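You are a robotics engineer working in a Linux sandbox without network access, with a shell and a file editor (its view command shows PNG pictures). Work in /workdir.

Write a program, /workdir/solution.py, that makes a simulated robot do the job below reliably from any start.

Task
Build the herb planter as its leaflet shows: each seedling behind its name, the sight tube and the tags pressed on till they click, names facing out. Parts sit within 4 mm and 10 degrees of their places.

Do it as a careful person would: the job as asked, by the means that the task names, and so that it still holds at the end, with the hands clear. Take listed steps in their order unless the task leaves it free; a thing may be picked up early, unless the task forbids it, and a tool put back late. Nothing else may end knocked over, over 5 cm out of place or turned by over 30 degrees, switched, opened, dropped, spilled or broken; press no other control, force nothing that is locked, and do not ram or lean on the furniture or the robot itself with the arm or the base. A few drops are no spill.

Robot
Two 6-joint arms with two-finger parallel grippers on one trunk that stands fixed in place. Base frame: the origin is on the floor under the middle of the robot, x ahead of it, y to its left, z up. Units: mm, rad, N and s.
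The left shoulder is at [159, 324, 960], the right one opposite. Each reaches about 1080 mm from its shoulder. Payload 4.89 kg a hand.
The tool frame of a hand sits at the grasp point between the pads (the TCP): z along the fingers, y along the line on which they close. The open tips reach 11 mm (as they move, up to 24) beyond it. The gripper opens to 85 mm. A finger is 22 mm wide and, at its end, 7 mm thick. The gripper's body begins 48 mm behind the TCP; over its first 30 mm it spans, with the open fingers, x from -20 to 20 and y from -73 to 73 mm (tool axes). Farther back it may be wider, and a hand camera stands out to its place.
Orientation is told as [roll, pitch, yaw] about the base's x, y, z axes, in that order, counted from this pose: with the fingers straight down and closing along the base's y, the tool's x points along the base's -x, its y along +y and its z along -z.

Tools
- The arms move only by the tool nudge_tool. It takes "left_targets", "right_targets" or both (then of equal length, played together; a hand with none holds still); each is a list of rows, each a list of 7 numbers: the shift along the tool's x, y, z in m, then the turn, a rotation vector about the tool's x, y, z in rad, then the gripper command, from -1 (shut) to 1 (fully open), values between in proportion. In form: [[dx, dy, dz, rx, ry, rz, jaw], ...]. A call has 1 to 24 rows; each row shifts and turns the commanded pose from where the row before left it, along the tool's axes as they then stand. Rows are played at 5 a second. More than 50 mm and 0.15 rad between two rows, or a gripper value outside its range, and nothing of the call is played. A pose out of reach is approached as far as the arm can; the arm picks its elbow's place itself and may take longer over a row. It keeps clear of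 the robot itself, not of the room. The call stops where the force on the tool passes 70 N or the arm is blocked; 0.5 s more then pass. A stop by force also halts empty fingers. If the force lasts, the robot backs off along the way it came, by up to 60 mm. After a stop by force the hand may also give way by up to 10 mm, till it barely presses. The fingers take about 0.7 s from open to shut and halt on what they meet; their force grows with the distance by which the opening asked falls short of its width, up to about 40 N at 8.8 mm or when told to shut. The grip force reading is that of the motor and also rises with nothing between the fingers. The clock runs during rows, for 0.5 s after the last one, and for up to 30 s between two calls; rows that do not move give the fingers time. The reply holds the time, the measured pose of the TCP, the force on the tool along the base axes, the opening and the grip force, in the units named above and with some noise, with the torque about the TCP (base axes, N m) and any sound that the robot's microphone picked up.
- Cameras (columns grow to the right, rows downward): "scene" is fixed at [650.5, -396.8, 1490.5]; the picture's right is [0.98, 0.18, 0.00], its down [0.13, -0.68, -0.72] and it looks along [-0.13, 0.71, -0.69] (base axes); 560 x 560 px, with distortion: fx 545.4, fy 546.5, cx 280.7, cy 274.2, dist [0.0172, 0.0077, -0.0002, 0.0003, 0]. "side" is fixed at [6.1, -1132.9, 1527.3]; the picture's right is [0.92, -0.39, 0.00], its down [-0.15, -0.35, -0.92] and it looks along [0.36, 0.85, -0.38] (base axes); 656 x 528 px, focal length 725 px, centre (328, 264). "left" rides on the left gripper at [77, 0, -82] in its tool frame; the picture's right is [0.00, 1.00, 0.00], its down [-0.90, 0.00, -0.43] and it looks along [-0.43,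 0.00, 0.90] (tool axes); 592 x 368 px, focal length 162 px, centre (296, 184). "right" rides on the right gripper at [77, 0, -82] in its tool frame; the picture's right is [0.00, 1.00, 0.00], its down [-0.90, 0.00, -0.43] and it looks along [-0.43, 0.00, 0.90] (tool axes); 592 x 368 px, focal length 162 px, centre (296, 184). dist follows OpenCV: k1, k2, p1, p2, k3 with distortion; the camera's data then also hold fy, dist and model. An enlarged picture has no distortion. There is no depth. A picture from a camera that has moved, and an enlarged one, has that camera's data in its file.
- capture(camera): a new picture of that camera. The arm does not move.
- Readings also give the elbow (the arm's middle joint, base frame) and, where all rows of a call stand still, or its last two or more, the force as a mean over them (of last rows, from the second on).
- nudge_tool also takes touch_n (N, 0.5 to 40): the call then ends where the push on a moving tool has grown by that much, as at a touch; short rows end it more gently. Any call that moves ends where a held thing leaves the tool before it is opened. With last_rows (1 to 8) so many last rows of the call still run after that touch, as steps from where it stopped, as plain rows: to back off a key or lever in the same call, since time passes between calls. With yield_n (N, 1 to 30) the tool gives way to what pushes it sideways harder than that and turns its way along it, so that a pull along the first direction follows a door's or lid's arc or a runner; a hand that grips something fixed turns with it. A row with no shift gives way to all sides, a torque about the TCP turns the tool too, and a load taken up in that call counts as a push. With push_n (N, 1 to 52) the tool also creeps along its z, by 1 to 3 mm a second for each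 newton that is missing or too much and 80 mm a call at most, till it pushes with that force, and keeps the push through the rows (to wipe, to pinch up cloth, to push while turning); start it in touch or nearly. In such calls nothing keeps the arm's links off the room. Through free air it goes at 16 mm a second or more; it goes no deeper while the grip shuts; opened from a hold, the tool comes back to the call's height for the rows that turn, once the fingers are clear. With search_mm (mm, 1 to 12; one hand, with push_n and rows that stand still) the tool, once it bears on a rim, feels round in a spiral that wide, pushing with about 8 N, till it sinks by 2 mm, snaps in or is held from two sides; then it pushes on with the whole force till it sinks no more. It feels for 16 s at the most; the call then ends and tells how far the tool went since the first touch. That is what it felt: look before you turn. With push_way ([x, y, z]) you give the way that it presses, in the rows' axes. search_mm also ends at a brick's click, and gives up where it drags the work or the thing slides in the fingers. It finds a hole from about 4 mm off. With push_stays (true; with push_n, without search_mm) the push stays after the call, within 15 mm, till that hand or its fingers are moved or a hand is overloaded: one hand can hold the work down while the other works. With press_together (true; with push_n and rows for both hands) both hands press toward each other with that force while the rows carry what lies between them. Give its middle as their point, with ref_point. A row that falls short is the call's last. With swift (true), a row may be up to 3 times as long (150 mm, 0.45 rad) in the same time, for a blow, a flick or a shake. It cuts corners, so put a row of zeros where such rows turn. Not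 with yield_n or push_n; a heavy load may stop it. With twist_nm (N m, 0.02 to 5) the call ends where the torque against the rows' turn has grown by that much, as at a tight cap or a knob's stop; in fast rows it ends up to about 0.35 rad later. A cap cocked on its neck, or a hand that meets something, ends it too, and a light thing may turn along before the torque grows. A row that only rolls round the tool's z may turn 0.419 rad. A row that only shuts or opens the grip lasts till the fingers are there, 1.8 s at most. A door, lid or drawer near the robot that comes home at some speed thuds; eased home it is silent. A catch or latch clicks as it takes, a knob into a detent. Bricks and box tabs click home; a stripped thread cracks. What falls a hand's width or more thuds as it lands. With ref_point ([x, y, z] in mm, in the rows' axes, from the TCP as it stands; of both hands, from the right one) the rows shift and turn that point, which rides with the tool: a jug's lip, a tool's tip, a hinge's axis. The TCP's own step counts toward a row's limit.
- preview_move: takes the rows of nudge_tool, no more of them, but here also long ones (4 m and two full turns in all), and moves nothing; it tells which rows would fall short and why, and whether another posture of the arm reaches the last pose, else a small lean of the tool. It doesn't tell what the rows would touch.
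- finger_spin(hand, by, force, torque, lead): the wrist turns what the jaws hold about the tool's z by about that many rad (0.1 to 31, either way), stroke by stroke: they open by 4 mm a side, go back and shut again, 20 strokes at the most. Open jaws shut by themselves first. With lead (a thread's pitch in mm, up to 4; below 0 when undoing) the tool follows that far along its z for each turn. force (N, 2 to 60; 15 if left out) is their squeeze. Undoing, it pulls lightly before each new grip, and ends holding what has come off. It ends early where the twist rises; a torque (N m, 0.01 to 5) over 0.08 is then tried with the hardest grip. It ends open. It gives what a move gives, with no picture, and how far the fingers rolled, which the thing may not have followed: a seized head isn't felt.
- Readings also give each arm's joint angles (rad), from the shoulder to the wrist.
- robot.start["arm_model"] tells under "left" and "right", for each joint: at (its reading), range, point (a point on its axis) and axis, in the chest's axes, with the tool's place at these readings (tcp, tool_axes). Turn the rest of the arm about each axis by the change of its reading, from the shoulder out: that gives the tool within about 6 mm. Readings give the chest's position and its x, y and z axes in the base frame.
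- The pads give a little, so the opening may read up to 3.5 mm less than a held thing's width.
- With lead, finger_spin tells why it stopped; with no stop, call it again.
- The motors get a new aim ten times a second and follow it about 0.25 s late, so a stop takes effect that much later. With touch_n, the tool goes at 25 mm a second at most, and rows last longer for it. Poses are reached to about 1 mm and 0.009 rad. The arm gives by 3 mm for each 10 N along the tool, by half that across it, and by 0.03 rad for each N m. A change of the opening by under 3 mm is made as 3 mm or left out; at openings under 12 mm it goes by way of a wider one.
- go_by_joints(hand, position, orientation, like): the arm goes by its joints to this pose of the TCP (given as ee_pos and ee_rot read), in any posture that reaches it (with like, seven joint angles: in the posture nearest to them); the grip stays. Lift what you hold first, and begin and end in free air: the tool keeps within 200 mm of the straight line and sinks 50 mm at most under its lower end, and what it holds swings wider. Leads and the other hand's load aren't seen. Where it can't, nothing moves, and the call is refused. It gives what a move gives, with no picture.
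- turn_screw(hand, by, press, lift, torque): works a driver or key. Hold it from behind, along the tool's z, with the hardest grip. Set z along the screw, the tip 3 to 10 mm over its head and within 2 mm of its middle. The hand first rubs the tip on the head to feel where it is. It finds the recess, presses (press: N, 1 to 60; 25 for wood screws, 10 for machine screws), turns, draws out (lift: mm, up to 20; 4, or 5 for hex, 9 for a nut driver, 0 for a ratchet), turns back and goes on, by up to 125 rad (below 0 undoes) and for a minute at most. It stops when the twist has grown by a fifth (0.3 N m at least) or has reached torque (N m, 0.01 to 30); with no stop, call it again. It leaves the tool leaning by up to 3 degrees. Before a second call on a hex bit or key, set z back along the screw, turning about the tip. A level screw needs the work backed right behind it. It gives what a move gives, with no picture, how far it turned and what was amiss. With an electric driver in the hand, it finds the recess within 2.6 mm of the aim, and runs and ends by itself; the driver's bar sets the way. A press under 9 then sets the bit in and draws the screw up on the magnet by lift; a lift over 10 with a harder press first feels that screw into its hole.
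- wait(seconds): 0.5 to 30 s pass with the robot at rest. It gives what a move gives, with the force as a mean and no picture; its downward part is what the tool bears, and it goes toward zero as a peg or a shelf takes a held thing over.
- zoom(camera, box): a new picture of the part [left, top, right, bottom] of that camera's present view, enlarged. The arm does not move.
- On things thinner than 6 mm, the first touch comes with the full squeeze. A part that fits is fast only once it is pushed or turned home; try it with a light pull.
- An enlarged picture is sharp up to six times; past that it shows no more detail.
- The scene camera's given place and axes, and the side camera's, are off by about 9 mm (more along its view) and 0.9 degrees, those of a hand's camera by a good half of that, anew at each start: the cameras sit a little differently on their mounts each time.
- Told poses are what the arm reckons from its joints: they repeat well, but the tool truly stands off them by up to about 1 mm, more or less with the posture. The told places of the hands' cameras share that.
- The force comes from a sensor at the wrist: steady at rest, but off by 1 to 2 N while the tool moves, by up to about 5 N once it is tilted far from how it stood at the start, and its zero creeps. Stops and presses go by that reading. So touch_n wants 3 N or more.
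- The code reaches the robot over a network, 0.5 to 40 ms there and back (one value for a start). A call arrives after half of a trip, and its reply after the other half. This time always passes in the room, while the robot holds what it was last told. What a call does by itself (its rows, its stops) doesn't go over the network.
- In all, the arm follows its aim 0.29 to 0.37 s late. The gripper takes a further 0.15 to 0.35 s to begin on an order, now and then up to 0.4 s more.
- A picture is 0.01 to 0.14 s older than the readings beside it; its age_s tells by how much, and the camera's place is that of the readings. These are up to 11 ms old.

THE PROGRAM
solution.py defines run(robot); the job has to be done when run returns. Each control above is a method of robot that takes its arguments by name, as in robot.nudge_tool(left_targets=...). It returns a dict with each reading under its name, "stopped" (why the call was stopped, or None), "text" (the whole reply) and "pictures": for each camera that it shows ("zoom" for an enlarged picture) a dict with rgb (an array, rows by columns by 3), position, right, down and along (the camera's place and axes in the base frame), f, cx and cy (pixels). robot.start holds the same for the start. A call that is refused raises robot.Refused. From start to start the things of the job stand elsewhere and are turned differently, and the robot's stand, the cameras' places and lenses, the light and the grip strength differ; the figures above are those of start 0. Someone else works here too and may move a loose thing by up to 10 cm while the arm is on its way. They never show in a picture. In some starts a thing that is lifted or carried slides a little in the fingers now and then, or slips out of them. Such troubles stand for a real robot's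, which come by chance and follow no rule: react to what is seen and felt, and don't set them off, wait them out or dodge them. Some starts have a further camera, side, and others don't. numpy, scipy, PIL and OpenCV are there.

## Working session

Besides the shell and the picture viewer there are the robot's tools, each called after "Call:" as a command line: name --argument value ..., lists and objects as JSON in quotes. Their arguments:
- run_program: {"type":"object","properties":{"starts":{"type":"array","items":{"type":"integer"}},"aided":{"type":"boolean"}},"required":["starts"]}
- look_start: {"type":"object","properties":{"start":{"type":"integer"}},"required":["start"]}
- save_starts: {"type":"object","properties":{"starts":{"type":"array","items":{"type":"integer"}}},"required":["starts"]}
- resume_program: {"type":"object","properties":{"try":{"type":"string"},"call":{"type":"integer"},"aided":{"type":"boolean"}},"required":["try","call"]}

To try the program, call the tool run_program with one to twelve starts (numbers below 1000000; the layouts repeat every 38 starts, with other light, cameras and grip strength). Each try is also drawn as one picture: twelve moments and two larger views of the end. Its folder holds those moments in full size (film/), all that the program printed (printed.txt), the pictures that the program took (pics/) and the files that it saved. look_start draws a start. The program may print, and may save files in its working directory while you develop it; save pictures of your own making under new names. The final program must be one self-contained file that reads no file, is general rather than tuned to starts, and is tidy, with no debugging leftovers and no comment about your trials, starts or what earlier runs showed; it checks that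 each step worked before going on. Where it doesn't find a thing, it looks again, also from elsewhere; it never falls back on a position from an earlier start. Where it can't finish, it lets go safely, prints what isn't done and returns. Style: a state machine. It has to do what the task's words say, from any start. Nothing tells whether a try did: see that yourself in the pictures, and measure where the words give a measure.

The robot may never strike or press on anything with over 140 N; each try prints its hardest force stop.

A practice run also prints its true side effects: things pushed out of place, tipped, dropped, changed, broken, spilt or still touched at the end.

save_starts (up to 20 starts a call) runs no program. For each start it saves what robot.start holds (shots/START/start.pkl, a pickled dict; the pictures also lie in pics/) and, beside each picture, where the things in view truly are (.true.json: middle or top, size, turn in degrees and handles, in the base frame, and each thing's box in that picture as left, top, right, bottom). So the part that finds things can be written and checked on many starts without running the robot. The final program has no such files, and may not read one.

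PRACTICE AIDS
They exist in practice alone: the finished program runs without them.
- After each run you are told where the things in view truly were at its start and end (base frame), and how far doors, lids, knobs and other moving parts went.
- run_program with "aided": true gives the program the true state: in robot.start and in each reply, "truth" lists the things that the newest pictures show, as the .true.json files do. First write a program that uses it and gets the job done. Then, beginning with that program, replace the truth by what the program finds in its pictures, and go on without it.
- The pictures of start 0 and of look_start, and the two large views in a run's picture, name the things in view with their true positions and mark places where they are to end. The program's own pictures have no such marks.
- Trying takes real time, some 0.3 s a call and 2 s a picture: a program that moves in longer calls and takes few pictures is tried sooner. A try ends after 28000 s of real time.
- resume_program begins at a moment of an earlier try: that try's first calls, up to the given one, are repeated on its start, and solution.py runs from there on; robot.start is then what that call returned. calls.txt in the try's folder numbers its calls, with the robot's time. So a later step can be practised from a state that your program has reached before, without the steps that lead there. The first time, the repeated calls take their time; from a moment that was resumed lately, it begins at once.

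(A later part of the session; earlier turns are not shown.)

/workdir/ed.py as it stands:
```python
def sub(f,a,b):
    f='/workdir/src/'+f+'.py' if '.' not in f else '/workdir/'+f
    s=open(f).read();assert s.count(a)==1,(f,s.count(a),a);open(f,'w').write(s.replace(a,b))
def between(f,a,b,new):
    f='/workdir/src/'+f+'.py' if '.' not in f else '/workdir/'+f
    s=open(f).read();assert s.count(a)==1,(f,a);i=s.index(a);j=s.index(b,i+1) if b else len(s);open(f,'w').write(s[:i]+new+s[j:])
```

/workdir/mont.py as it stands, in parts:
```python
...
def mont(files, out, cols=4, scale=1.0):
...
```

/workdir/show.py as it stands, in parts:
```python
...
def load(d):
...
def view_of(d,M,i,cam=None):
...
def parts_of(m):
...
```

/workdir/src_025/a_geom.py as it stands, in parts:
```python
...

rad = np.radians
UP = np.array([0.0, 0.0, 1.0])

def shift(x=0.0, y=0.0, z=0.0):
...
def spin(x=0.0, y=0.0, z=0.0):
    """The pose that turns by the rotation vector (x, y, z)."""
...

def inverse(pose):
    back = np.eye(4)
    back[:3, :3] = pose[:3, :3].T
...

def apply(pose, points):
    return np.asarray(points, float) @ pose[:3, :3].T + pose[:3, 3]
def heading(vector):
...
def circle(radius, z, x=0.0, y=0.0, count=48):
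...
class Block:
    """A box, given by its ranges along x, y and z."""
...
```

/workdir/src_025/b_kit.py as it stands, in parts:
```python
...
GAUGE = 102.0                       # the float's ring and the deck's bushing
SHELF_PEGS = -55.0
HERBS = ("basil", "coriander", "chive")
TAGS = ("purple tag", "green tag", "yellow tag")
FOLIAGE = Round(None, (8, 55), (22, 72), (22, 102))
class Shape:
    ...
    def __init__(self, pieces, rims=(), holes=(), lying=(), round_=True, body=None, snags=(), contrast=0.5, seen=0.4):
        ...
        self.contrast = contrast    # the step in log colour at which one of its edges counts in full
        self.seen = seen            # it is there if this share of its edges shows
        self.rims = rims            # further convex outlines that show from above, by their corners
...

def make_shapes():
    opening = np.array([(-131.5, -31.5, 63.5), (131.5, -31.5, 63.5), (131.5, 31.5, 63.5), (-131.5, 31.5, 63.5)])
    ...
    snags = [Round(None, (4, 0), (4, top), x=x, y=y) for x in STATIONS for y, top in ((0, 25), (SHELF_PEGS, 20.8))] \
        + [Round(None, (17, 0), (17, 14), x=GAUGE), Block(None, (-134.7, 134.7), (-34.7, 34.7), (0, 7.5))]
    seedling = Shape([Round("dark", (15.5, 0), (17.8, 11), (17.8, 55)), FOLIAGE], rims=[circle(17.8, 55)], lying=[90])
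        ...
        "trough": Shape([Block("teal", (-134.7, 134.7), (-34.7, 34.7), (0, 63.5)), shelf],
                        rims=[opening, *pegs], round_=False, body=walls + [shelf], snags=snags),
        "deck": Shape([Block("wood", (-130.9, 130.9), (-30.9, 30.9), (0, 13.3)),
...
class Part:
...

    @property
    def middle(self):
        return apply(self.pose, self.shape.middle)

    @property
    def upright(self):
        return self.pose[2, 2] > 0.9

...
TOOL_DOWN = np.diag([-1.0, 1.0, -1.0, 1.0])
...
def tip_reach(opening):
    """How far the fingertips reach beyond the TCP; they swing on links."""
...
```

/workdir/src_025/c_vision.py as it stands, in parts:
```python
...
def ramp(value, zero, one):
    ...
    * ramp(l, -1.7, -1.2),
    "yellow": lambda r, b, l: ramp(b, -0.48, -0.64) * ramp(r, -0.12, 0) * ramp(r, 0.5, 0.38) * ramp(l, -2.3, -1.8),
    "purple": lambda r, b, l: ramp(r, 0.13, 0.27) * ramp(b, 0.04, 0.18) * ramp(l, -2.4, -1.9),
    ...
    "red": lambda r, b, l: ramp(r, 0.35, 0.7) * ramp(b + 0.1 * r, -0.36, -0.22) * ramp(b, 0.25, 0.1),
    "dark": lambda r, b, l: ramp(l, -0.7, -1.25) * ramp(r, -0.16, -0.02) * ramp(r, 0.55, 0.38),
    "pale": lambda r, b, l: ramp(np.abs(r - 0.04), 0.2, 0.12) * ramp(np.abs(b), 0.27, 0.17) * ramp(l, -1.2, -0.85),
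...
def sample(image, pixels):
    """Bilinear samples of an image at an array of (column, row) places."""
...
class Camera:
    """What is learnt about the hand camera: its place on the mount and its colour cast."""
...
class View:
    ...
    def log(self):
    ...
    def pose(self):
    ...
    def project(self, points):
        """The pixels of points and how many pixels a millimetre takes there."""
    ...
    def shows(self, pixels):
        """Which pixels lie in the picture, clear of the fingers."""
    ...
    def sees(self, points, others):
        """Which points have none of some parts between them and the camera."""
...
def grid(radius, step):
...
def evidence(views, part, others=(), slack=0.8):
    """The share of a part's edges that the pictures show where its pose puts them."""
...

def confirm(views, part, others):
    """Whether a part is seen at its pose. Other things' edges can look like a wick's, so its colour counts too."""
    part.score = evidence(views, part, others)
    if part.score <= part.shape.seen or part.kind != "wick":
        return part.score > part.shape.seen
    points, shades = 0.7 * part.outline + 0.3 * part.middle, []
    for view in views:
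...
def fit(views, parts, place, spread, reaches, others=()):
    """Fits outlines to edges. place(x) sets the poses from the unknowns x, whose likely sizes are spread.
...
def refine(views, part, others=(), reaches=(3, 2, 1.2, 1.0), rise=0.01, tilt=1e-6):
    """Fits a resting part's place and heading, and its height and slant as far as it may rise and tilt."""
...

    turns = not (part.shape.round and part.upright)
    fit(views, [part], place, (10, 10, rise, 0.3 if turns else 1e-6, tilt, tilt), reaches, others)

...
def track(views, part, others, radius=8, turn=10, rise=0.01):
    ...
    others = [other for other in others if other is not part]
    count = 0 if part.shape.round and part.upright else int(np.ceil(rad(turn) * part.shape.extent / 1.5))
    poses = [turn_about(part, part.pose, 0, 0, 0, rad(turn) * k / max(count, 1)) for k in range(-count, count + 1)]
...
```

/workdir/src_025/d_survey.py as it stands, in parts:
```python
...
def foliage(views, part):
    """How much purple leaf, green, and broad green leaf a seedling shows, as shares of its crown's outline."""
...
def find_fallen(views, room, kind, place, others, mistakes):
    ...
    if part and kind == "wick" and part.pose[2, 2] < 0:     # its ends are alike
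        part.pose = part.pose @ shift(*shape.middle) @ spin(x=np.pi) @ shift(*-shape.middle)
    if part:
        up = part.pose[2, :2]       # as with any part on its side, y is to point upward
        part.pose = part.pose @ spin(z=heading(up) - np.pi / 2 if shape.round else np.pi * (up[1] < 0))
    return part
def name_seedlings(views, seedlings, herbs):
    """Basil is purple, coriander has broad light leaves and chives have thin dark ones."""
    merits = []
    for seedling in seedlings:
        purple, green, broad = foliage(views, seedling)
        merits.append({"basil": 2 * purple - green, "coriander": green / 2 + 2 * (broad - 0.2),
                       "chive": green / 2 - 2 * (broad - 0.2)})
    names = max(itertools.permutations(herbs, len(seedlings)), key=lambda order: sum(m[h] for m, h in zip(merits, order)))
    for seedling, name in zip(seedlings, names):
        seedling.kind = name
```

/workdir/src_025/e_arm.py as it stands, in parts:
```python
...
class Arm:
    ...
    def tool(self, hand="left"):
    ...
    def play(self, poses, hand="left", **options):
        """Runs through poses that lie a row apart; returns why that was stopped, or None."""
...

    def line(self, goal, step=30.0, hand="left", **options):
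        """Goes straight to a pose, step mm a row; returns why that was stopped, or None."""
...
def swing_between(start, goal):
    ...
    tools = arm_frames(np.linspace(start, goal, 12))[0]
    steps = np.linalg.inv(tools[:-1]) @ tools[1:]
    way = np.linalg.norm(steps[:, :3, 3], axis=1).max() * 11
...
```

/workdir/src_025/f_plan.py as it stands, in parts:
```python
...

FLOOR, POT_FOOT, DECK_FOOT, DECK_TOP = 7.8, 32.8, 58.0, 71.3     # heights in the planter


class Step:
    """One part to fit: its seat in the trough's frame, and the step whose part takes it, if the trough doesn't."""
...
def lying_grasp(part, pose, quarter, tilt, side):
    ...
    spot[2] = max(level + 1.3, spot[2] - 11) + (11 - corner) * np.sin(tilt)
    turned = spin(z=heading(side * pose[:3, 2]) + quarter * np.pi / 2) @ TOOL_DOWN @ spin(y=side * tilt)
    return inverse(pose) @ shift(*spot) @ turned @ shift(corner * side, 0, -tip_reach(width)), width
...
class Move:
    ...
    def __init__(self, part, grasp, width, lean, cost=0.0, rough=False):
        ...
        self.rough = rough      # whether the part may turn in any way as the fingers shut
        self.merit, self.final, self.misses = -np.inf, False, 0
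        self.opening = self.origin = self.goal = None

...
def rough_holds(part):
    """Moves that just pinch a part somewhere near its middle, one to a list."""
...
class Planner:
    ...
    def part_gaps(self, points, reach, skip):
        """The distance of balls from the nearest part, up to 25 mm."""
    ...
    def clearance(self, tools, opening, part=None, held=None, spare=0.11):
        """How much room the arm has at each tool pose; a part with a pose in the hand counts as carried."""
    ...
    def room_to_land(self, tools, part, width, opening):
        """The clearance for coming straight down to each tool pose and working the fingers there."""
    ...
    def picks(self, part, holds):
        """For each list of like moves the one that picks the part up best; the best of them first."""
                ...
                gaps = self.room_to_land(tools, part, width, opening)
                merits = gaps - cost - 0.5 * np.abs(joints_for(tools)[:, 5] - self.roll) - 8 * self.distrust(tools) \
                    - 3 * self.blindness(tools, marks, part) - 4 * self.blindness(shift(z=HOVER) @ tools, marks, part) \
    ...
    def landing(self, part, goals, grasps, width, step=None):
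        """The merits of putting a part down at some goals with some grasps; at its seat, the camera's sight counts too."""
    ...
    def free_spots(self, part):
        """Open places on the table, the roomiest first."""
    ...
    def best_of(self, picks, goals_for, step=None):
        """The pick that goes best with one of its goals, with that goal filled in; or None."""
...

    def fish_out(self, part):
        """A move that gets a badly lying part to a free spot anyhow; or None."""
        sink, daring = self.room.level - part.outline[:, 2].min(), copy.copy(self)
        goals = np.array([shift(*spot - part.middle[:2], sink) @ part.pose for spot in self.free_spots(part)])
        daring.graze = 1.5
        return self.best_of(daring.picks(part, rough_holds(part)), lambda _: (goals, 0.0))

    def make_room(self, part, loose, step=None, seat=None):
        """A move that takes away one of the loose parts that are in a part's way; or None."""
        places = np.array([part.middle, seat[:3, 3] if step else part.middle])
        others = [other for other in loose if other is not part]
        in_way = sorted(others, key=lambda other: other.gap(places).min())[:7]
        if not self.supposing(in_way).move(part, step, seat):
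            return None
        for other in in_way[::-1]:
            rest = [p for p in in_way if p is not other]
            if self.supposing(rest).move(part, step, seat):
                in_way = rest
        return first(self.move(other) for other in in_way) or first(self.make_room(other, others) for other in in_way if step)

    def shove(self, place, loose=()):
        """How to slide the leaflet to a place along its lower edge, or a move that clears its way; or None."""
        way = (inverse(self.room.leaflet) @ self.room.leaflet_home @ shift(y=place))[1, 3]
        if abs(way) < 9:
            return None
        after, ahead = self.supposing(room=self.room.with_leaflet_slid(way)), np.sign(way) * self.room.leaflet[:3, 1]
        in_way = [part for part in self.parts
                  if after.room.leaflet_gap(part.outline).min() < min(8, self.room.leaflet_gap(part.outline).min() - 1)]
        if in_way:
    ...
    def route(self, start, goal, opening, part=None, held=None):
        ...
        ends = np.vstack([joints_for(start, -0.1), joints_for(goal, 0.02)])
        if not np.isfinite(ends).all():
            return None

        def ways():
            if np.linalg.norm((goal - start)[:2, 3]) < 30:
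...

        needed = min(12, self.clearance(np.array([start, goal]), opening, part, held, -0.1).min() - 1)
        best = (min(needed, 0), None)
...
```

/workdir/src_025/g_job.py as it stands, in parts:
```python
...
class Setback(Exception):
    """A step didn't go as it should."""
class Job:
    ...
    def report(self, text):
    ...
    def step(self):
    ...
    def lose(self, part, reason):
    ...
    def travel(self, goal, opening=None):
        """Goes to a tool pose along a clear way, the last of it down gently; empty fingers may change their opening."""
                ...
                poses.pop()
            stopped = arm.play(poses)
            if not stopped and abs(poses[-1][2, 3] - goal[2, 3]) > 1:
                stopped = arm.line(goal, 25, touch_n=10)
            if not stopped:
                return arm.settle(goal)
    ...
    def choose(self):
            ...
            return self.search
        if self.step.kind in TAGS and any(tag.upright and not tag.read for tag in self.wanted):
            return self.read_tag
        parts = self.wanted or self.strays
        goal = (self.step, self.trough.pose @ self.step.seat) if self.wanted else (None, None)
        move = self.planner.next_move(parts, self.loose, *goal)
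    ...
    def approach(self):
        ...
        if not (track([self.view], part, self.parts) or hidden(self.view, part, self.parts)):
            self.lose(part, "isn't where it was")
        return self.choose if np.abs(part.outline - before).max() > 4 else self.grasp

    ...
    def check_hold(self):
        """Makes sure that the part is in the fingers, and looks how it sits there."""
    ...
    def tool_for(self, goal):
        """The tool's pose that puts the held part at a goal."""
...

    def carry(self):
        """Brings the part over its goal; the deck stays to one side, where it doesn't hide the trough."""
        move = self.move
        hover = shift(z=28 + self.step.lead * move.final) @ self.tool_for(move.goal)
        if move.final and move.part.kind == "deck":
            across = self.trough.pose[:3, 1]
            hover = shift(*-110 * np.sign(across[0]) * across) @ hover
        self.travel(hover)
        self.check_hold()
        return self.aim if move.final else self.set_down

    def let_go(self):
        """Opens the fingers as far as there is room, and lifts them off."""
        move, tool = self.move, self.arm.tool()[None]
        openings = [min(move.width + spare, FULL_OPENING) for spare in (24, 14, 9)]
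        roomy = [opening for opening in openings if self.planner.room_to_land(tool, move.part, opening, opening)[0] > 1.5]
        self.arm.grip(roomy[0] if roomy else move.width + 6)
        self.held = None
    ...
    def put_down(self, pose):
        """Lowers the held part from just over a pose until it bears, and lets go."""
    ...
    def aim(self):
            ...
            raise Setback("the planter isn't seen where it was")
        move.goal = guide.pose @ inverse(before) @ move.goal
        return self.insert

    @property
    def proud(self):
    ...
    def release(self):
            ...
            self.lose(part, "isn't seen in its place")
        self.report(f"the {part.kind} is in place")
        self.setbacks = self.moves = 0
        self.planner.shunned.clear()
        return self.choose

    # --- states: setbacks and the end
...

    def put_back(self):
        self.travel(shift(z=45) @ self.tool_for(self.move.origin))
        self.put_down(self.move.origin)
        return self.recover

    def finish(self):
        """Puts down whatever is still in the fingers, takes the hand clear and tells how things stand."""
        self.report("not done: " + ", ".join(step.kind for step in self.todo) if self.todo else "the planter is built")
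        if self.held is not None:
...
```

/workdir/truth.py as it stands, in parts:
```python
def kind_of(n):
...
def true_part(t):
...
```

View /workdir/v/a.png

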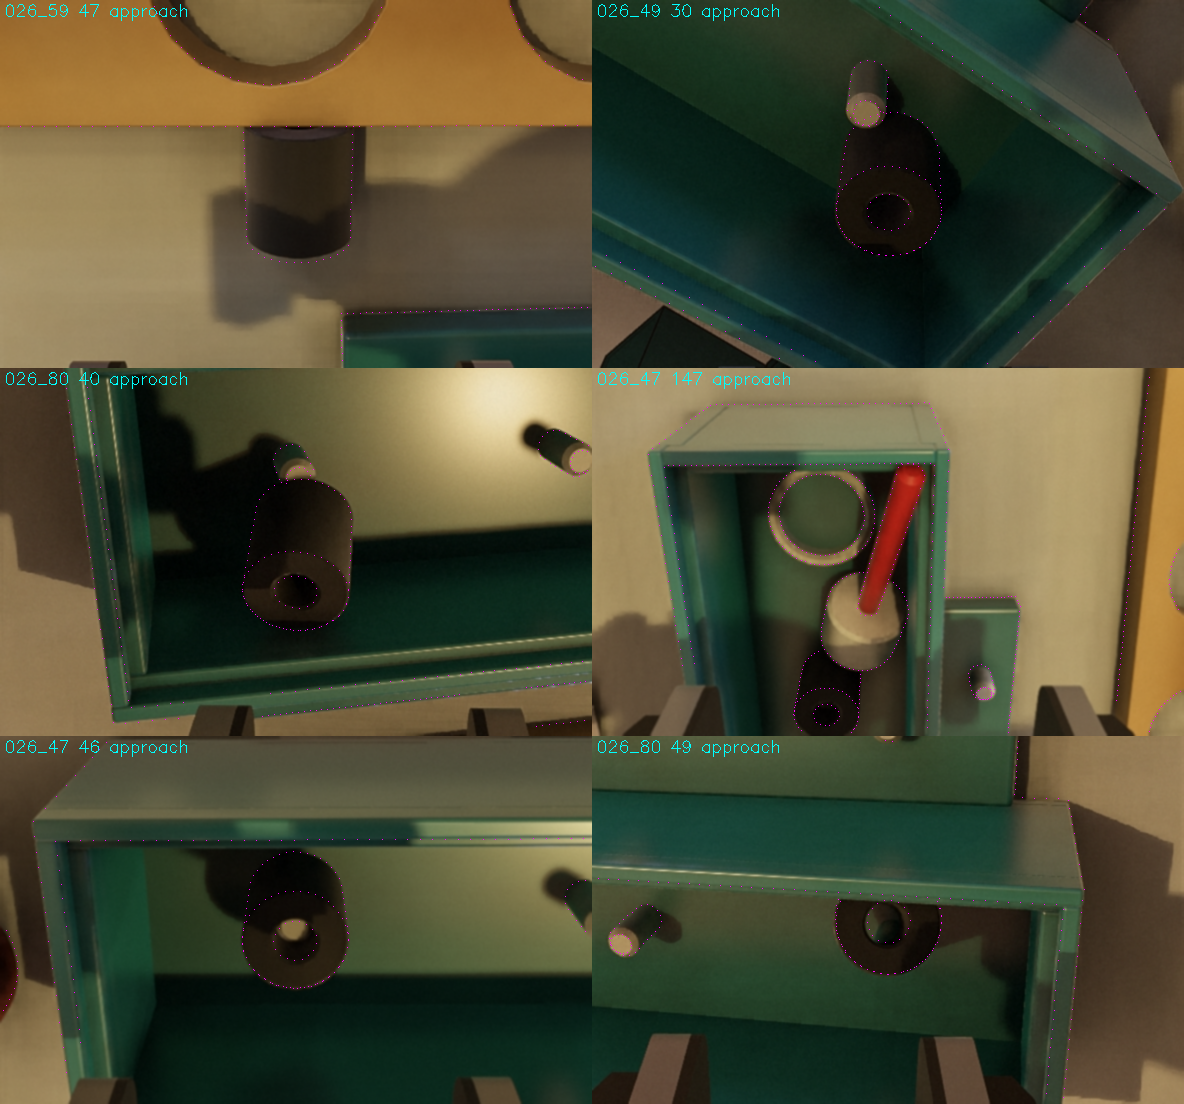

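```bash
cd /workdir && cat > t_ledge.py <<'E'
exec(open('show.py').read().split("if __name__")[0])
ims=[]
for r,i in (('026_start80',40),('026_start49',30)):
    d='runs/'+r;M=load(d);v=view_of(d,M,i);ps=parts_of(M[i]);t=ps[0];refine([v],t,ps[1:],(1.3,1,.8))
    im=cv2.resize(np.clip(v.rgb[...,::-1]*1.8,0,255).astype(np.uint8),None,fx=2,fy=2,interpolation=cv2.INTER_CUBIC)
    for ins,z,c in ((0,63.5,(255,0,255)),(4,58,(0,0,255)),(4,54,(0,255,255)),(0,7.8,(255,255,0))):
        a,b=131.5-ins,31.5-ins
        C=np.array([(a,b,z),(-a,b,z),(-a,-b,z),(a,-b,z),(a,b,z)])
        pts=np.vstack([np.linspace(p,q,int(np.linalg.norm(p-q)/2)) for p,q in zip(C,C[1:])])
        for u in v.project(apply(t.pose,pts))[0]: 
            if np.abs(u).max()<2000: cv2.circle(im,(int(2*u[0]+1),int(2*u[1]+1)),1,c,-1)
    ims.append(im)
mont(ims,'v/a.png',1,1)
E
python3 t_ledge.py
```

```text
(no output)
```

View /workdir/v/a.png

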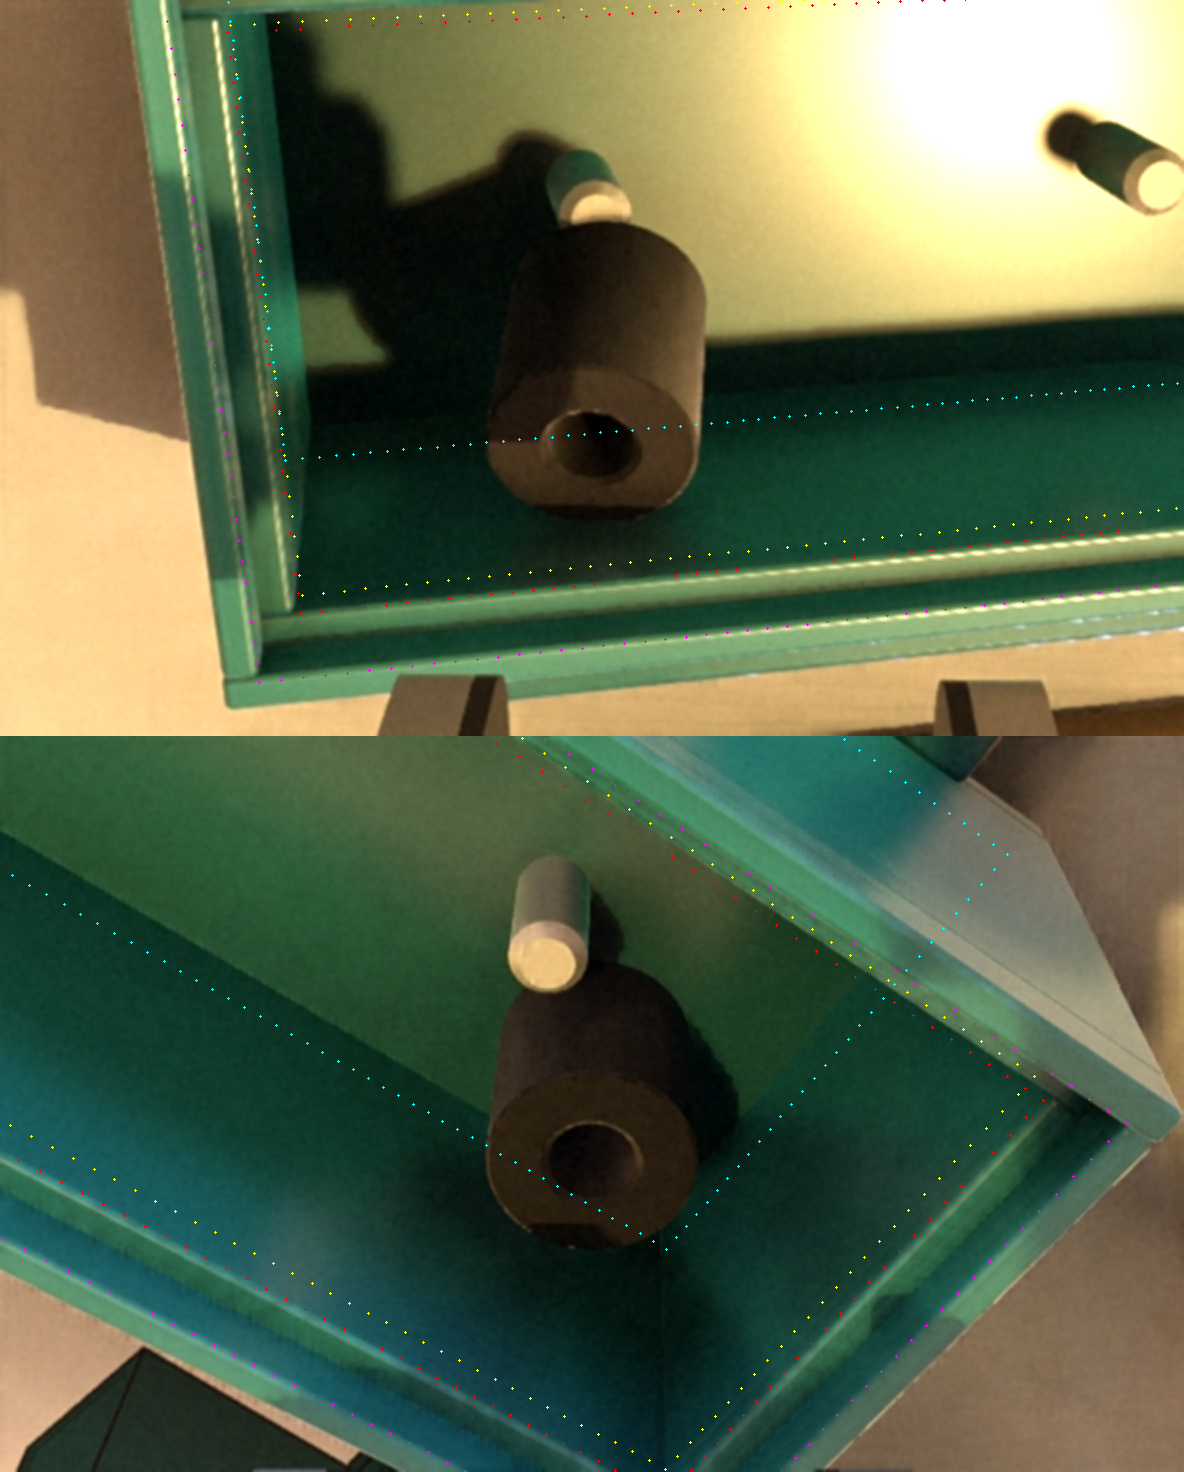

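```bash
cd /workdir && sed -n 1,14p runs/026_start80/log.txt | cut -c1-150; grep -a "planter isn't seen where" runs/0[12]*/log.txt | cut -c1-90; tail -32 runs/026_start80/log.txt | grep -av "hidden\|Traceback\|File\|\^\^" | cut -c1-170 | head -24; cat v/sv_base.txt | wc -l
```

```text
  sweep 14 of 14 []
  room 341.0 732.0 739.8 [742.6 336.3] 3.5 mount [2.4 0.8 2.2] [-0.16  0.06 -0.97] missing []
  plan #82 wick [435. 259.] final tilt 0>0 open 44 merit 8.0 cpu 2.8
     p14 track wick 0.95 moved [-0.   0.3  0. ] err [-1.3 -0.3 -0.7]
     p15 track wick 0.98 moved [ 0.1 -0.1  0. ] err [-1.1 -0.4 -0.7]
** 143 s setback in grasp: the fingers closed to 16 mm
  sweep [] []
  plan #143 wick [445. 454.] final tilt 0>0 open 44 merit 8.0 cpu 2.6
     p24 track wick 0.95 moved [-0.  -0.2  0. ] err [-1.3 -0.2 -0.7]
     p25 track wick 0.95 moved [ 0.3 -0.   0. ] err [-1.  -0.2 -0.7]
     #157 {} the held thing left the tool []  F [0.2, 0.1, 0.3] w 22.1
     p26 in_hand 0.97 d [ 0.  -0.1 -0.2] [ 0.  0. -0.] y-0.1 w19.2 err [-0.  -0.7 -1.6]
     #163 {}  ['heard: thud'] off [-0.2  0.4 88.6] F [0.3, 0.1, 0.4] w 32.3
** DROP wick 0.88 [-94.  -0. 109.]
runs/026_start55/log.txt:** 198 s setback in aim: the planter isn't seen where it was
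runs/026_start56/log.txt:** 170 s setback in aim: the planter isn't seen where it was
    state = state()
    s.now=name;r=f(s,*a)
    self.find_planter(views)
    if not self.sight_planter(views, self.trough):
    refine(views, still, others, (1.3, 1.0, 0.8))
    fit(views, [part], place, (10, 10, rise, 0.3 if turns else 1e-6, tilt, tilt), reaches, others)
    pairs = [(view, part, find_edges(view, part, reach, others)) for view in views for part in parts]
    for points, normals, colour in outlines(view, part.shape, part.pose, spacing, reach <= 1.5, others):
    points, normals = trace(view, vertices, pose, spacing)
    share = ((marks - way[side]) / lengths[side])[:, None]
IndexError: index 2 is out of bounds for axis 0 with size 2

** 2887 s not done: green tag, yellow tag
36
```

```bash
cd /workdir && python3 - <<'E'
from ed import *
# 1 exact inverse
between('a_geom','def inverse(pose):','def apply(','')
sub('a_geom','rad = np.radians\n','rad, inverse = np.radians, np.linalg.inv\n')
sub('e_arm','np.linalg.inv(tools[:-1])','inverse(tools[:-1])')
# stepped walls
sub('b_kit','''    walls = [Block(None, (-134.7, 134.7), side, (0, 63.5)) for side in ((-34.7, -31.5), (31.5, 34.7))] \\
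        + [Block(None, end, (-34.7, 34.7), (0, 63.5)) for end in ((-134.7, -131.5), (131.5, 134.7))]
''','')
sub('b_kit','def make_shapes():','''def trough_walls(thickness, height):
    return [Block(None, (-134.7, 134.7), np.sort([side, side - np.copysign(thickness, side)]), (0, height))
            for side in (-34.7, 34.7)] \\
        + [Block(None, np.sort([end, end - np.copysign(thickness, end)]), (-34.7, 34.7), (0, height))
           for end in (-134.7, 134.7)]


def make_shapes():''')
sub('b_kit','body=walls + [shelf], snags=snags),','body=trough_walls(3.2, RIM) + [shelf], snags=snags),')
sub('b_kit','(-34.7, 34.7), (0, 7.5))]','(-34.7, 34.7), (0, 7.5)), *trough_walls(6.6, DECK_FOOT)]')
sub('f_plan','''FLOOR, POT_FOOT, DECK_FOOT, DECK_TOP = 7.8, 32.8, 58.0, 71.3     # heights in the planter


''','')
sub('b_kit','SHELF_PEGS = -55.0\n','SHELF_PEGS = -55.0\nFLOOR, POT_FOOT, DECK_FOOT, RIM, DECK_TOP = 7.8, 32.8, 58.0, 63.5, 71.3     # heights in the planter\n')
# plumb
sub('b_kit','''    @property
    def outline(self):''','''    @property
    def headed(self):
        """Whether it matters which way it is turned on the table."""
        return not (self.shape.round and abs(self.pose[2, 2]) > 0.9)

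    @property
    def outline(self):''')
sub('c_vision','''    turns = not (part.shape.round and part.upright)
    fit(views, [part], place, (10, 10, rise, 0.3 if turns else 1e-6, tilt, tilt), reaches, others)''','''    fit(views, [part], place, (10, 10, rise, 0.3 if part.headed else 1e-6, tilt, tilt), reaches, others)''')
sub('c_vision','count = 0 if part.shape.round and part.upright else int(np.ceil(rad(turn) * part.shape.extent / 1.5))','count = int(np.ceil(rad(turn) * part.shape.extent / 1.5)) if part.headed else 0')
sub('d_survey','''        up = part.pose[2, :2]       # as with any part on its side, y is to point upward
''','''        up = part.pose[2 if part.headed else 0, :2]     # as with any part on its side, y is to point upward
''')
sub('f_plan','turned = spin(z=heading(side * pose[:3, 2]) + quarter * np.pi / 2)','turned = spin(z=heading(side * np.cross(pose[:3, 0], UP)) + quarter * np.pi / 2)')
# thresholds only for standing parts
between('c_vision','def confirm(views, part, others):','    points, shades =','''def confirm(views, part, others):
    """Whether a part is seen at its pose. Other things' edges can look like a wick's, so its colour counts too."""
    part.score, needed = evidence(views, part, others), part.shape.seen if part.upright else 0.45
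    if part.score <= needed or part.kind != "wick":
        return part.score > needed
''')
sub('b_kit','# it is there if this share of its edges shows','# standing, it is there if this share of its edges shows')
# lying seedlings
sub('d_survey','''    for seedling in seedlings:
        purple, green, broad = foliage(views, seedling)
''','''    for seedling in seedlings:
        turned = Part(seedling.kind, seedling.end_for_end)
        if not seedling.upright and foliage(views, turned)[:2].sum() > foliage(views, seedling)[:2].sum():
            seedling.pose = turned.pose
        purple, green, broad = foliage(views, seedling)
''')
sub('d_survey','''"""Basil is purple, coriander has broad light leaves and chives have thin dark ones."""''','''"""Basil is purple, coriander has broad light leaves and chives have thin dark ones.

    The leaves also tell which way round a seedling lies."""''')
sub('d_survey','part.pose = part.pose @ shift(*shape.middle) @ spin(x=np.pi) @ shift(*-shape.middle)','part.pose = part.end_for_end')
sub('b_kit','''    @property
    def outline(self):''','''    @property
    def end_for_end(self):
        return self.pose @ shift(*self.shape.middle) @ spin(y=np.pi) @ shift(*-self.shape.middle)

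    @property
    def outline(self):''')
# small gaps
sub('f_plan','merits = gaps - cost - 0.5 *','merits = np.minimum(gaps, 3 * gaps - 5) - cost - 0.5 *')
E
grep -n "lying_grasp" src/*.py; cat v/sv_base.txt | wc -l
```

```text
src/f_plan.py:68:def lying_grasp(part, pose, quarter, tilt, side):
src/f_plan.py:115:        holds += [[Move(part, *lying_grasp(part, part.pose, quarter, tilt, side), tilt / 4)]
src/f_plan.py:280:            next_grasp, width = lying_grasp(part, rest, 0, rad(52), 1)
37
```

```bash
cd /workdir && python3 - <<'E'
from ed import *
sub('f_plan','''        self.merit, self.final, self.misses = -np.inf, False, 0
''','''        self.merit, self.final, self.aims, self.misses = -np.inf, False, 0, 0
''')
between('f_plan','    def fish_out(self, part):','    def make_room(','''    def fish_out(self, part):
        """A move that gets a badly lying part to a free spot anyhow, with nothing else between the fingers; or None."""
        sink, daring = self.room.level - part.outline[:, 2].min(), copy.copy(self)
        goals = np.array([shift(*spot - part.middle[:2], sink) @ part.pose for spot in self.free_spots(part)])
        daring.graze = 1.0

        def alone(move):
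            span = grid(1, 0.1) * (10, move.width / 2, 0) + (0, 0, tip_reach(move.width) - 2)
            return self.part_gaps(apply(part.pose @ move.grasp, span), np.zeros(len(span)), part).min() > -1

        return self.best_of(filter(alone, daring.picks(part, rough_holds(part))), lambda _: (goals, 0.0))

    def put_away(self, move, held):
        """Where a held part can go: back to its place on the table, or to a free spot, at worst as it hangs; or None."""
        part, level = move.part, self.room.level
        spots = self.free_spots(part)
        choices = [[move.origin]] if Part(part.kind, move.origin).outline[:, 2].min() < level + 3 else []
        for pose in (move.origin, TOOL_DOWN @ held):
            posed = Part(part.kind, pose)
            rest = shift(*-posed.middle[:2], level - posed.outline[:, 2].min()) @ pose
            choices.append([shift(*spot) @ spin(z=turn) @ rest for spot in spots for turn in np.arange(12) * np.pi / 6])
        for goals in filter(None, choices):
            merits = self.landing(part, np.array(goals), inverse(held), move.width)
            if np.isfinite(merits.max()):
                return goals[merits.argmax()]
        return None

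''')
sub('f_plan','''        if not np.isfinite(ends).all():
            return None

        def ways''','''        room = self.clearance(np.array([start, goal]), opening, part, held, -0.1)
        if not np.isfinite(ends).all() or room[1] < -3:
            return None

        def ways''')
sub('f_plan','needed = min(12, self.clearance(np.array([start, goal]), opening, part, held, -0.1).min() - 1)','needed = min(12, room.min() - 1)')

sub('g_job','''            stopped = arm.play(poses)
''','''            stopped = arm.play(poses)
            if stopped and not arm.slipped:
                arm.retrace(poses)
''')
sub('e_arm','''    def line(self, goal,''','''    def retrace(self, poses):
        """Goes back along the poses that it was running through when it was stopped."""
        reached = int(np.linalg.norm((np.array(poses) - self.tool())[:, :3] * (300, 300, 300, 1), axis=(1, 2)).argmin())
        for pose in poses[max(0, reached - 3):reached][::-1]:
            self.line(pose)

    def line(self, goal,''')

between('g_job','    def carry(self):','    def let_go(self):','''    def carry(self):
        """Brings the part over its goal: at first over the planter's rim, and the deck to one side, to hide less."""
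        move = self.move
        height = 28 + self.step.lead * move.final
        if move.final and not move.aims:
            height = max(height, self.room.level + RIM + 12 - move.goal[2, 3])
        hover = shift(z=height) @ self.tool_for(move.goal)
        if move.final and move.part.kind == "deck":
            across = self.trough.pose[:3, 1]
            hover = shift(*-110 * np.sign(across[0]) * across) @ hover
        self.travel(hover)
        self.check_hold()
        if self.planner.room_to_land(self.tool_for(move.goal)[None], move.part, move.width, move.width)[0] < -2.5:
            raise Setback(f"the {move.part.kind} has turned too far in the fingers")
        return self.aim if move.final else self.set_down

''')
sub('g_job','''        move.goal = guide.pose @ inverse(before) @ move.goal
        return self.insert
''','''        move.goal = guide.pose @ inverse(before) @ move.goal
        move.aims += 1
        return self.carry if move.aims == 1 and step.entry[2] + 28 < RIM else self.insert
''')
between('g_job','    def put_back(self):','    def finish(self):','''    def put_back(self):
        pose = self.planner.put_away(self.move, self.held)
        pose = self.move.origin if pose is None else pose
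        self.travel(shift(z=45) @ self.tool_for(pose))
        self.put_down(pose)
        return self.recover

''')
sub('g_job','''            self.lose(part, "isn't where it was")
        return self.choose if np.abs''','''            self.planner.shunned.append(part.pose @ self.move.grasp)
            self.lose(part, "isn't where it was")
        return self.choose if np.abs''')
sub('g_job','''        if self.step.kind in TAGS and any(''','''        seat = self.trough.pose @ self.step.seat
        for part in self.wanted:    # one that slipped may have fallen into its seat
            if not self.step.clicks and part.pose[2, 2] > 0.995 and np.abs(part.pose - seat)[:3, 3].max() < 2 \\
                    and (part.shape.round or part.pose[:3, 0] @ seat[:3, 0] > 0.999):
                return self.done(part)
        if self.step.kind in TAGS and any(''')
sub('g_job','goal = (self.step, self.trough.pose @ self.step.seat) if self.wanted else (None, None)','goal = (self.step, seat) if self.wanted else (None, None)')
sub('g_job','''        self.report(f"the {part.kind} is in place")
        self.setbacks = self.moves = 0
        self.planner.shunned.clear()
        return self.choose
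''','''        return self.done(part, step)

    def done(self, part, step):
        self.seated[step] = part
        self.report(f"the {part.kind} is in place")
        self.setbacks = self.moves = 0
        self.planner.shunned.clear()
        return self.choose
''')
sub('g_job','return self.done(part)','return self.done(part, self.step)')
E
cat v/sv_base.txt | wc -l;  cut -c1-200 v/sv_base.txt | grep -v "missing \[\] bad \[\] low \[\]"
```

```text
38
026_start47 True [1. 1. 1.] missing [] bad [('wick', 248, 0.47)] low [('yellow tag', 0.47)]
026_start50 True [1.   1.   1.01] missing [] bad [] low [('yellow tag', 0.58)]
026_start55 True [1.   1.01 1.  ] missing [] bad [] low [('wick', 0.66)]
026_start58 True [1. 1. 1.] missing [] bad [] low [('wick', 0.64), ('purple tag', 0.6)]
026_start60 True [1.   0.99 0.98] missing [] bad [] low [('tube', 0.61), ('yellow tag', 0.56)]
022_start23 True [1. 1. 1.] missing [] bad [] low [('purple tag', 0.63), ('yellow tag', 0.45)]
022_start24 True [1.   1.01 1.01] missing [] bad [] low [('yellow tag', 0.65)]
022_start27 True [1. 1. 1.] missing [] bad [] low [('yellow tag', 0.52)]
022_start37 True [0.99 0.99 0.99] missing [] bad [] low [('purple tag', 0.63), ('yellow tag', 0.49)]
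022_start42 True [0.99 1.   0.99] missing [] bad [] low [('yellow tag', 0.65)]
022_start43 True [1. 1. 1.] missing [] bad [] low [('green tag', 0.63), ('wick', 0.62), ('yellow tag', 0.57), ('purple tag', 0.56)]
021_start12 False [1. 1. 1.] missing [] bad [] low [('yellow tag', 0.64)]
021_start18 True [1. 1. 1.] missing [] bad [] low [('wick', 0.6)]
021_start20 True [1. 1. 1.] missing [] bad [] low [('purple tag', 0.62)]
021_start22 True [1. 1. 1.] missing [] bad [] low [('tube', 0.62), ('yellow tag', 0.49)]
021_start4 True [1.   1.   1.01] missing [] bad [] low [('yellow tag', 0.62)]
021_start9 True [1.   1.01 1.01] missing [] bad [] low [('yellow tag', 0.57)]
020_start0 True [1. 1. 1.] missing [] bad [] low [('yellow tag', 0.63)]
020_start2 True [1. 1. 1.] missing [] bad [('wick', 295, 0.64)] low [('purple tag', 0.65)]
```

```bash
cd /workdir && python3 - <<'E'
from ed import *
sub('c_vision','''    "dark": lambda r, b, l: ramp(l, -0.7, -1.25) * ramp(r, -0.16, -0.02) * ramp(r, 0.55, 0.38),''','''    "dark": lambda r, b, l: ramp(l - np.maximum(ndimage.grey_closing(l, 61), 0), -0.7, -1.25) * ramp(r, -0.16, -0.02)
    * ramp(r, 0.55, 0.38),''')
E
python3 t_w.py | head -3; cat t_all.py; sleep 60; cat /tmp/bash_jobs.1000/cedbc8c7da46/stderr; wc -l v/sv_base.txt
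```

```text
[173.10281 149.36261 105.19744]
[ 47. 114.] [[63. 51. 32.]] [0.9586483] [[-0.92 -0.97 -1.07]] [0.68687429] [0.5193657] 0.9159149475097657
[275. 114.] [[56. 45. 24.]] [1.] [[-1.01 -1.07 -1.29]] [0.79028011] [0.58766845] 0.8642326604540103
# plays the planner through whole layouts, with ideal execution
import time
exec(open("t_world.py").read().rsplit("if __name__",1)[0])
R=rooms()
def play(n,jig=None,verbose=False):
    room,parts=layout(n,R);room.leaflet_home=room.leaflet
    tr=[p for p in parts if p.kind=='trough'][0];pl=Planner(room,parts);seated=[tr];out='';t0=time.time()
    if jig: jig(room,parts)
    tool=shift(room.front+300,room.left-300,990)@TOOL_DOWN
    def go(goal,*a):
        nonlocal tool,out
        if pl.route(tool,goal,*a) is None: out+=' NOROUTE'
        tool=goal;pl.roll=np.nan_to_num(joints_for(goal,0)[0,5])
    def slide(m):
        nonlocal out
        go(m.start@shift(z=-HOVER),0);room.leaflet=room.leaflet@shift(y=m.way);out+=' SHOVE%.0f'%m.way
    for st in STEPS:
        for k in range(9):
            loose=[p for p in parts if p not in seated];c=[p for p in loose if p.kind==st.kind]
            if not c: out+=' (no %s)'%st.kind;break
            if st.kind in TAGS and c[0].upright:
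                v=pl.viewpoint(c[0].middle,heading(c[0].pose[:3,1])+np.array([0,np.pi,.5,-.5,np.pi+.5,np.pi-.5]),c[0])
                if v is None: out+=' NOVIEW'
                else: go(v,85)
            m=pl.next_move(c,loose,st,tr.pose@st.seat)
            if m is None: return out+' STUCK at '+st.kind
            if isinstance(m,Shove): slide(m);continue
            go(shift(z=HOVER)@m.part.pose@m.grasp,m.opening);go(shift(z=28+st.lead*m.final)@m.goal@m.grasp,m.width,m.part,inverse(m.grasp))
            if room.headroom<70: out+=' low'
            if m.part.kind!=st.kind: out+=' [%s for %s]'%(m.part.kind,st.kind)
            elif not m.final: out+=' '+st.kind[0]+('u' if m.goal[2,2]>.9 else 'l')
            if m.merit<-1: out+=' %s%.0f'%(m.part.kind,m.merit)
            m.part.pose=m.goal;tool=shift(z=HOVER)@m.goal@m.grasp
            if m.final: seated.append(m.part);break
        else: return out+' LOOP '+st.kind
    m=pl.shove(0)
    if m: slide(m)
    if abs((inverse(room.leaflet)@room.leaflet_home)[1,3])>9: out+=' NOT BACK'
    for x in (-60,60):
        if pl.viewpoint(apply(tr.pose,(x,-25,50)),heading(tr.pose[:3,1])+np.array([0,.4,-.4,.9,-.9,1.5,-1.5]),distances=(125,160)) is None: out+=' NOINSPECT'
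    return out+' ok %.0fs'%(time.time()-t0)
if __name__=='__main__':
    for n in map(int,sys.argv[1:]): print(n,play(n),flush=True)
43 v/sv_base.txt
```

```bash
cd /workdir && sleep 30; cat /tmp/bash_jobs.1000/cedbc8c7da46/rc; tail -6 v/sv_base.txt | cut -c1-160; (python3 t_sv.py 026 022 021 020 > v/sv_new.txt; (python3 t_all.py $(seq 0 18) > v/all_a.txt & python3 t_all.py $(seq 19 37) > v/all_b.txt; wait)) 
```

```text
020_start32 True [0.99 0.99 0.98] missing [] bad [] low [('wick', 0.66)]
020_start33 True [1.01 1.01 1.01] missing [] bad [] low []
020_start34 True [1.   1.01 1.  ] missing [] bad [] low [('green tag', 0.63)]
020_start36 True [1. 1. 1.] missing [] bad [] low []
020_start6 True [1.   1.   0.99] missing [] bad [] low [('yellow tag', 0.64)]
020_start7 True [1.01 1.01 1.01] missing [] bad [] low []
Still running in the background as job /tmp/bash_jobs.1000/7ff631b0663b (pid 10845).cat: /tmp/bash_jobs.1000/cedbc8c7da46/rc: No such file or directory
```

```bash
cd /workdir && wc -l v/sv_new.txt; cut -c1-200 v/sv_new.txt | grep -v "missing \[\] bad \[\] low \[\]"
```

```text
46 v/sv_new.txt
026_start47 True [1. 1. 1.] missing [] bad [] low [('yellow tag', 0.47)]
026_start50 True [1.   1.   1.01] missing [] bad [] low [('yellow tag', 0.58)]
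026_start58 True [1. 1. 1.] missing [] bad [] low [('purple tag', 0.6)]
026_start60 True [1.   0.99 0.98] missing [] bad [] low [('tube', 0.61), ('yellow tag', 0.56)]
022_start23 True [1. 1. 1.] missing [] bad [] low [('purple tag', 0.63), ('yellow tag', 0.45)]
022_start24 True [1.   1.01 1.01] missing [] bad [] low [('yellow tag', 0.65)]
022_start27 True [1. 1. 1.] missing [] bad [] low [('yellow tag', 0.52)]
022_start37 True [0.99 0.99 0.99] missing [] bad [] low [('purple tag', 0.63), ('yellow tag', 0.49)]
022_start42 True [0.99 1.   0.99] missing [] bad [] low [('yellow tag', 0.65)]
022_start43 True [1. 1. 1.] missing [] bad [] low [('green tag', 0.63), ('yellow tag', 0.57), ('purple tag', 0.56)]
021_start12 False [1. 1. 1.] missing [] bad [] low [('yellow tag', 0.64)]
021_start18 True [1. 1. 1.] missing [] bad [] low [('wick', 0.6)]
021_start20 True [1. 1. 1.] missing [] bad [] low [('purple tag', 0.62)]
021_start22 True [1. 1. 1.] missing [] bad [] low [('tube', 0.62), ('yellow tag', 0.49)]
021_start4 True [1.   1.   1.01] missing [] bad [] low [('yellow tag', 0.62)]
021_start9 True [1.   1.01 1.01] missing [] bad [] low [('yellow tag', 0.57)]
020_start0 True [1. 1. 1.] missing [] bad [] low [('yellow tag', 0.63)]
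020_start2 True [1. 1. 1.] missing [] bad [('wick', 295, 0.64)] low [('purple tag', 0.65)]
020_start34 True [1.   1.01 1.  ] missing [] bad [] low [('green tag', 0.63)]
020_start6 True [1.   1.   0.99] missing [] bad [] low [('yellow tag', 0.64)]
```

```bash
cd /workdir && cat > t_y.py <<'E'
exec(open('show.py').read().split("if __name__")[0])
import matplotlib
E
python3 t_y.py 2>&1 | tail -1; cat > t_y.py <<'E'
exec(open('show.py').read().split("if __name__")[0])
S={'yellow':[],'deck':[],'table':[],'border':[]}
rng=np.random.default_rng(0)
for d in sorted(glob.glob('runs/026*')+glob.glob('runs/022*')+glob.glob('runs/021*')):
    M=load(d)
    if len(M)<16: continue
    m=M[15];cam=Camera();cam.mount=m['mount'];cam.white=m['white'];ps=[Part(k,T) for k,T in m['parts']]
    T={kind_of(t['name']):true_part(t) for mm in M[:14] for t in mm['truth']}
    f,l,z=m['room'][:3]
    for i in range(1,9):
        v=view_of(d,M,i,cam)
        def add(n,pts):
            px=v.project(pts)[0];ok=v.shows(px)&v.sees(pts+(0,0,1),[p for p in ps if p.kind not in('yellow tag','deck')])
            if ok.any():
                c=sample(v.log,px[ok]);S[n]+=list(np.c_[c[:,0]-c[:,1],c[:,2]-c[:,1],np.log(np.exp(c).mean(1))])
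        y=T['yellow tag']
        if y.upright: add('yellow',apply(y.pose,np.c_[rng.uniform(-18,18,12),np.zeros(12),rng.uniform(20,33,12)]))
        add('deck',apply(T['deck'].pose,np.c_[rng.uniform(65,90,5),rng.uniform(-25,25,5),np.full(5,13)]))
        add('border',np.c_[np.full(4,f+7),l-rng.uniform(30,650,4),np.full(4,z)])
        add('table',np.c_[f+rng.uniform(25,45,4),l-rng.uniform(30,650,4),np.full(4,z)])
ims=[]
for a,bb,lim in ((2,1,((-2,1),(-2,.4))),(0,1,((-.4,.8),(-2,.4)))):
    im=np.full((600,600,3),255,np.uint8)
    def P(x,y): return int((x-lim[0][0])/(lim[0][1]-lim[0][0])*600),int(600-(y-lim[1][0])/(lim[1][1]-lim[1][0])*600)
    for x in np.arange(-2,1,.2): cv2.line(im,P(x,-3),P(x,3),(220,220,220));cv2.putText(im,'%.1f'%x,(P(x,0)[0],595),0,.35,(0,0,0));cv2.line(im,P(-3,x),P(3,x),(220,220,220));cv2.putText(im,'%.1f'%x,(0,P(0,x)[1]),0,.35,(0,0,0))
    for n,c in (('table',(150,150,150)),('border',(0,160,0)),('deck',(255,0,0)),('yellow',(0,0,255))):
        for s in S[n]: cv2.circle(im,P(s[a],s[bb]),1,c,-1)
    ims.append(im)
mont(ims,'v/a.png',2,1)
E
python3 t_y.py
```

```text
ModuleNotFoundError: No module named 'matplotlib'
```

View /workdir/v/a.png

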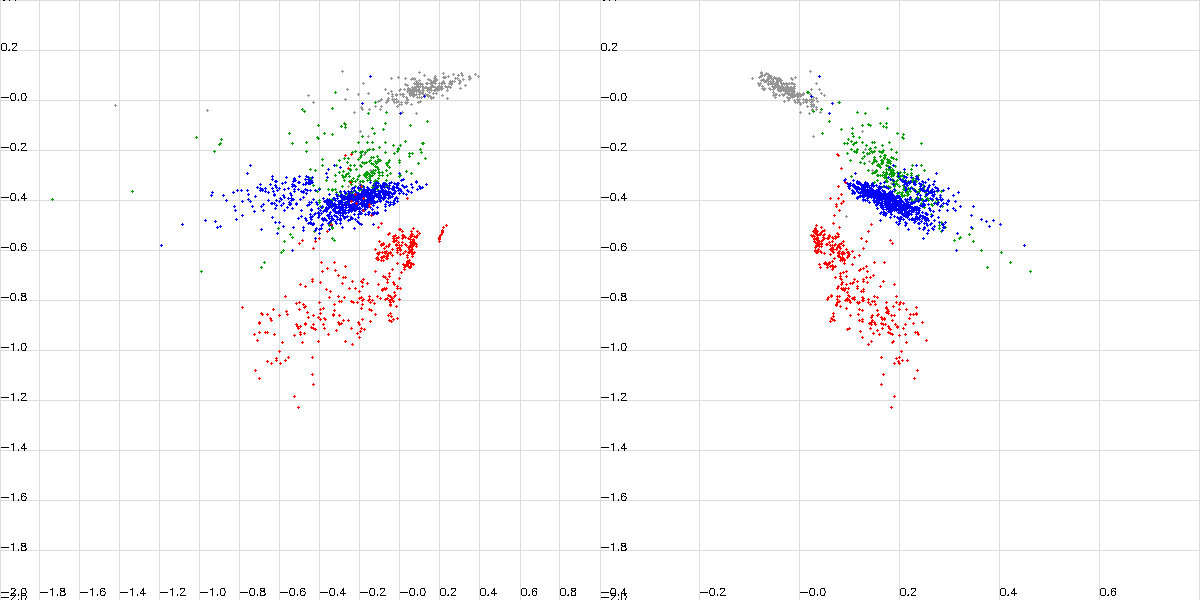

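```bash
cd /workdir && cat v/all_a.txt v/all_b.txt | cut -c1-130; python3 - <<'E'
from ed import *
sub('c_vision','"yellow": lambda r, b, l: ramp(b, -0.48, -0.64) * ramp(r, -0.12, 0)','"yellow": lambda r, b, l: ramp(b + 0.8 * r, -0.33, -0.46) * ramp(r, -0.12, -0.02)')
E
python3 t_sv.py 026_start47 026_start50 026_start60 022_start23 022_start27 022_start37 021_start22 021_start9 021_start18 020_start2 | cut -c1-160
```

```text
0  wu pu pot-2 pu gu yu ok 22s
1  tl tl tl tl tl tl tl tl tl LOOP tube
2  [chive for pot] SHOVE-44 yu SHOVE44 ok 25s
3  tu gl gu yu ok 22s
4  deck-1 tu pl pu yu ok 24s
5  wu tl tu yl yu ok 38s
6  tu ok 19s
7  float-6 pu yu ok 25s
19  gl gu yu ok 20s
20  tu yu ok 22s
21  tu pu yu ok 23s
22  pu ok 19s
23  wu tl tl tl tl tl tl tl tl tl LOOP tube
24  pu ok 19s
25  tl tu yl yu ok 36s
026_start47 True [1. 1. 1.] missing [] bad [] low [('yellow tag', 0.6)]
026_start50 True [1.   1.   1.01] missing [] bad [] low []
026_start60 True [1.   0.99 0.98] missing [] bad [] low [('tube', 0.61)]
022_start23 True [1. 1. 1.] missing [] bad [] low [('purple tag', 0.63), ('yellow tag', 0.6)]
022_start27 True [1. 1. 1.] missing [] bad [] low []
022_start37 True [0.99 0.99 0.99] missing [] bad [] low [('purple tag', 0.63)]
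021_start22 True [1. 1. 1.] missing [] bad [] low [('tube', 0.62), ('yellow tag', 0.61)]
021_start9 True [1.   1.01 1.01] missing [] bad [] low []
021_start18 True [1. 1. 1.] missing [] bad [] low [('wick', 0.6)]
020_start2 True [1. 1. 1.] missing [] bad [('wick', 295, 0.64)] low [('purple tag', 0.65)]
```

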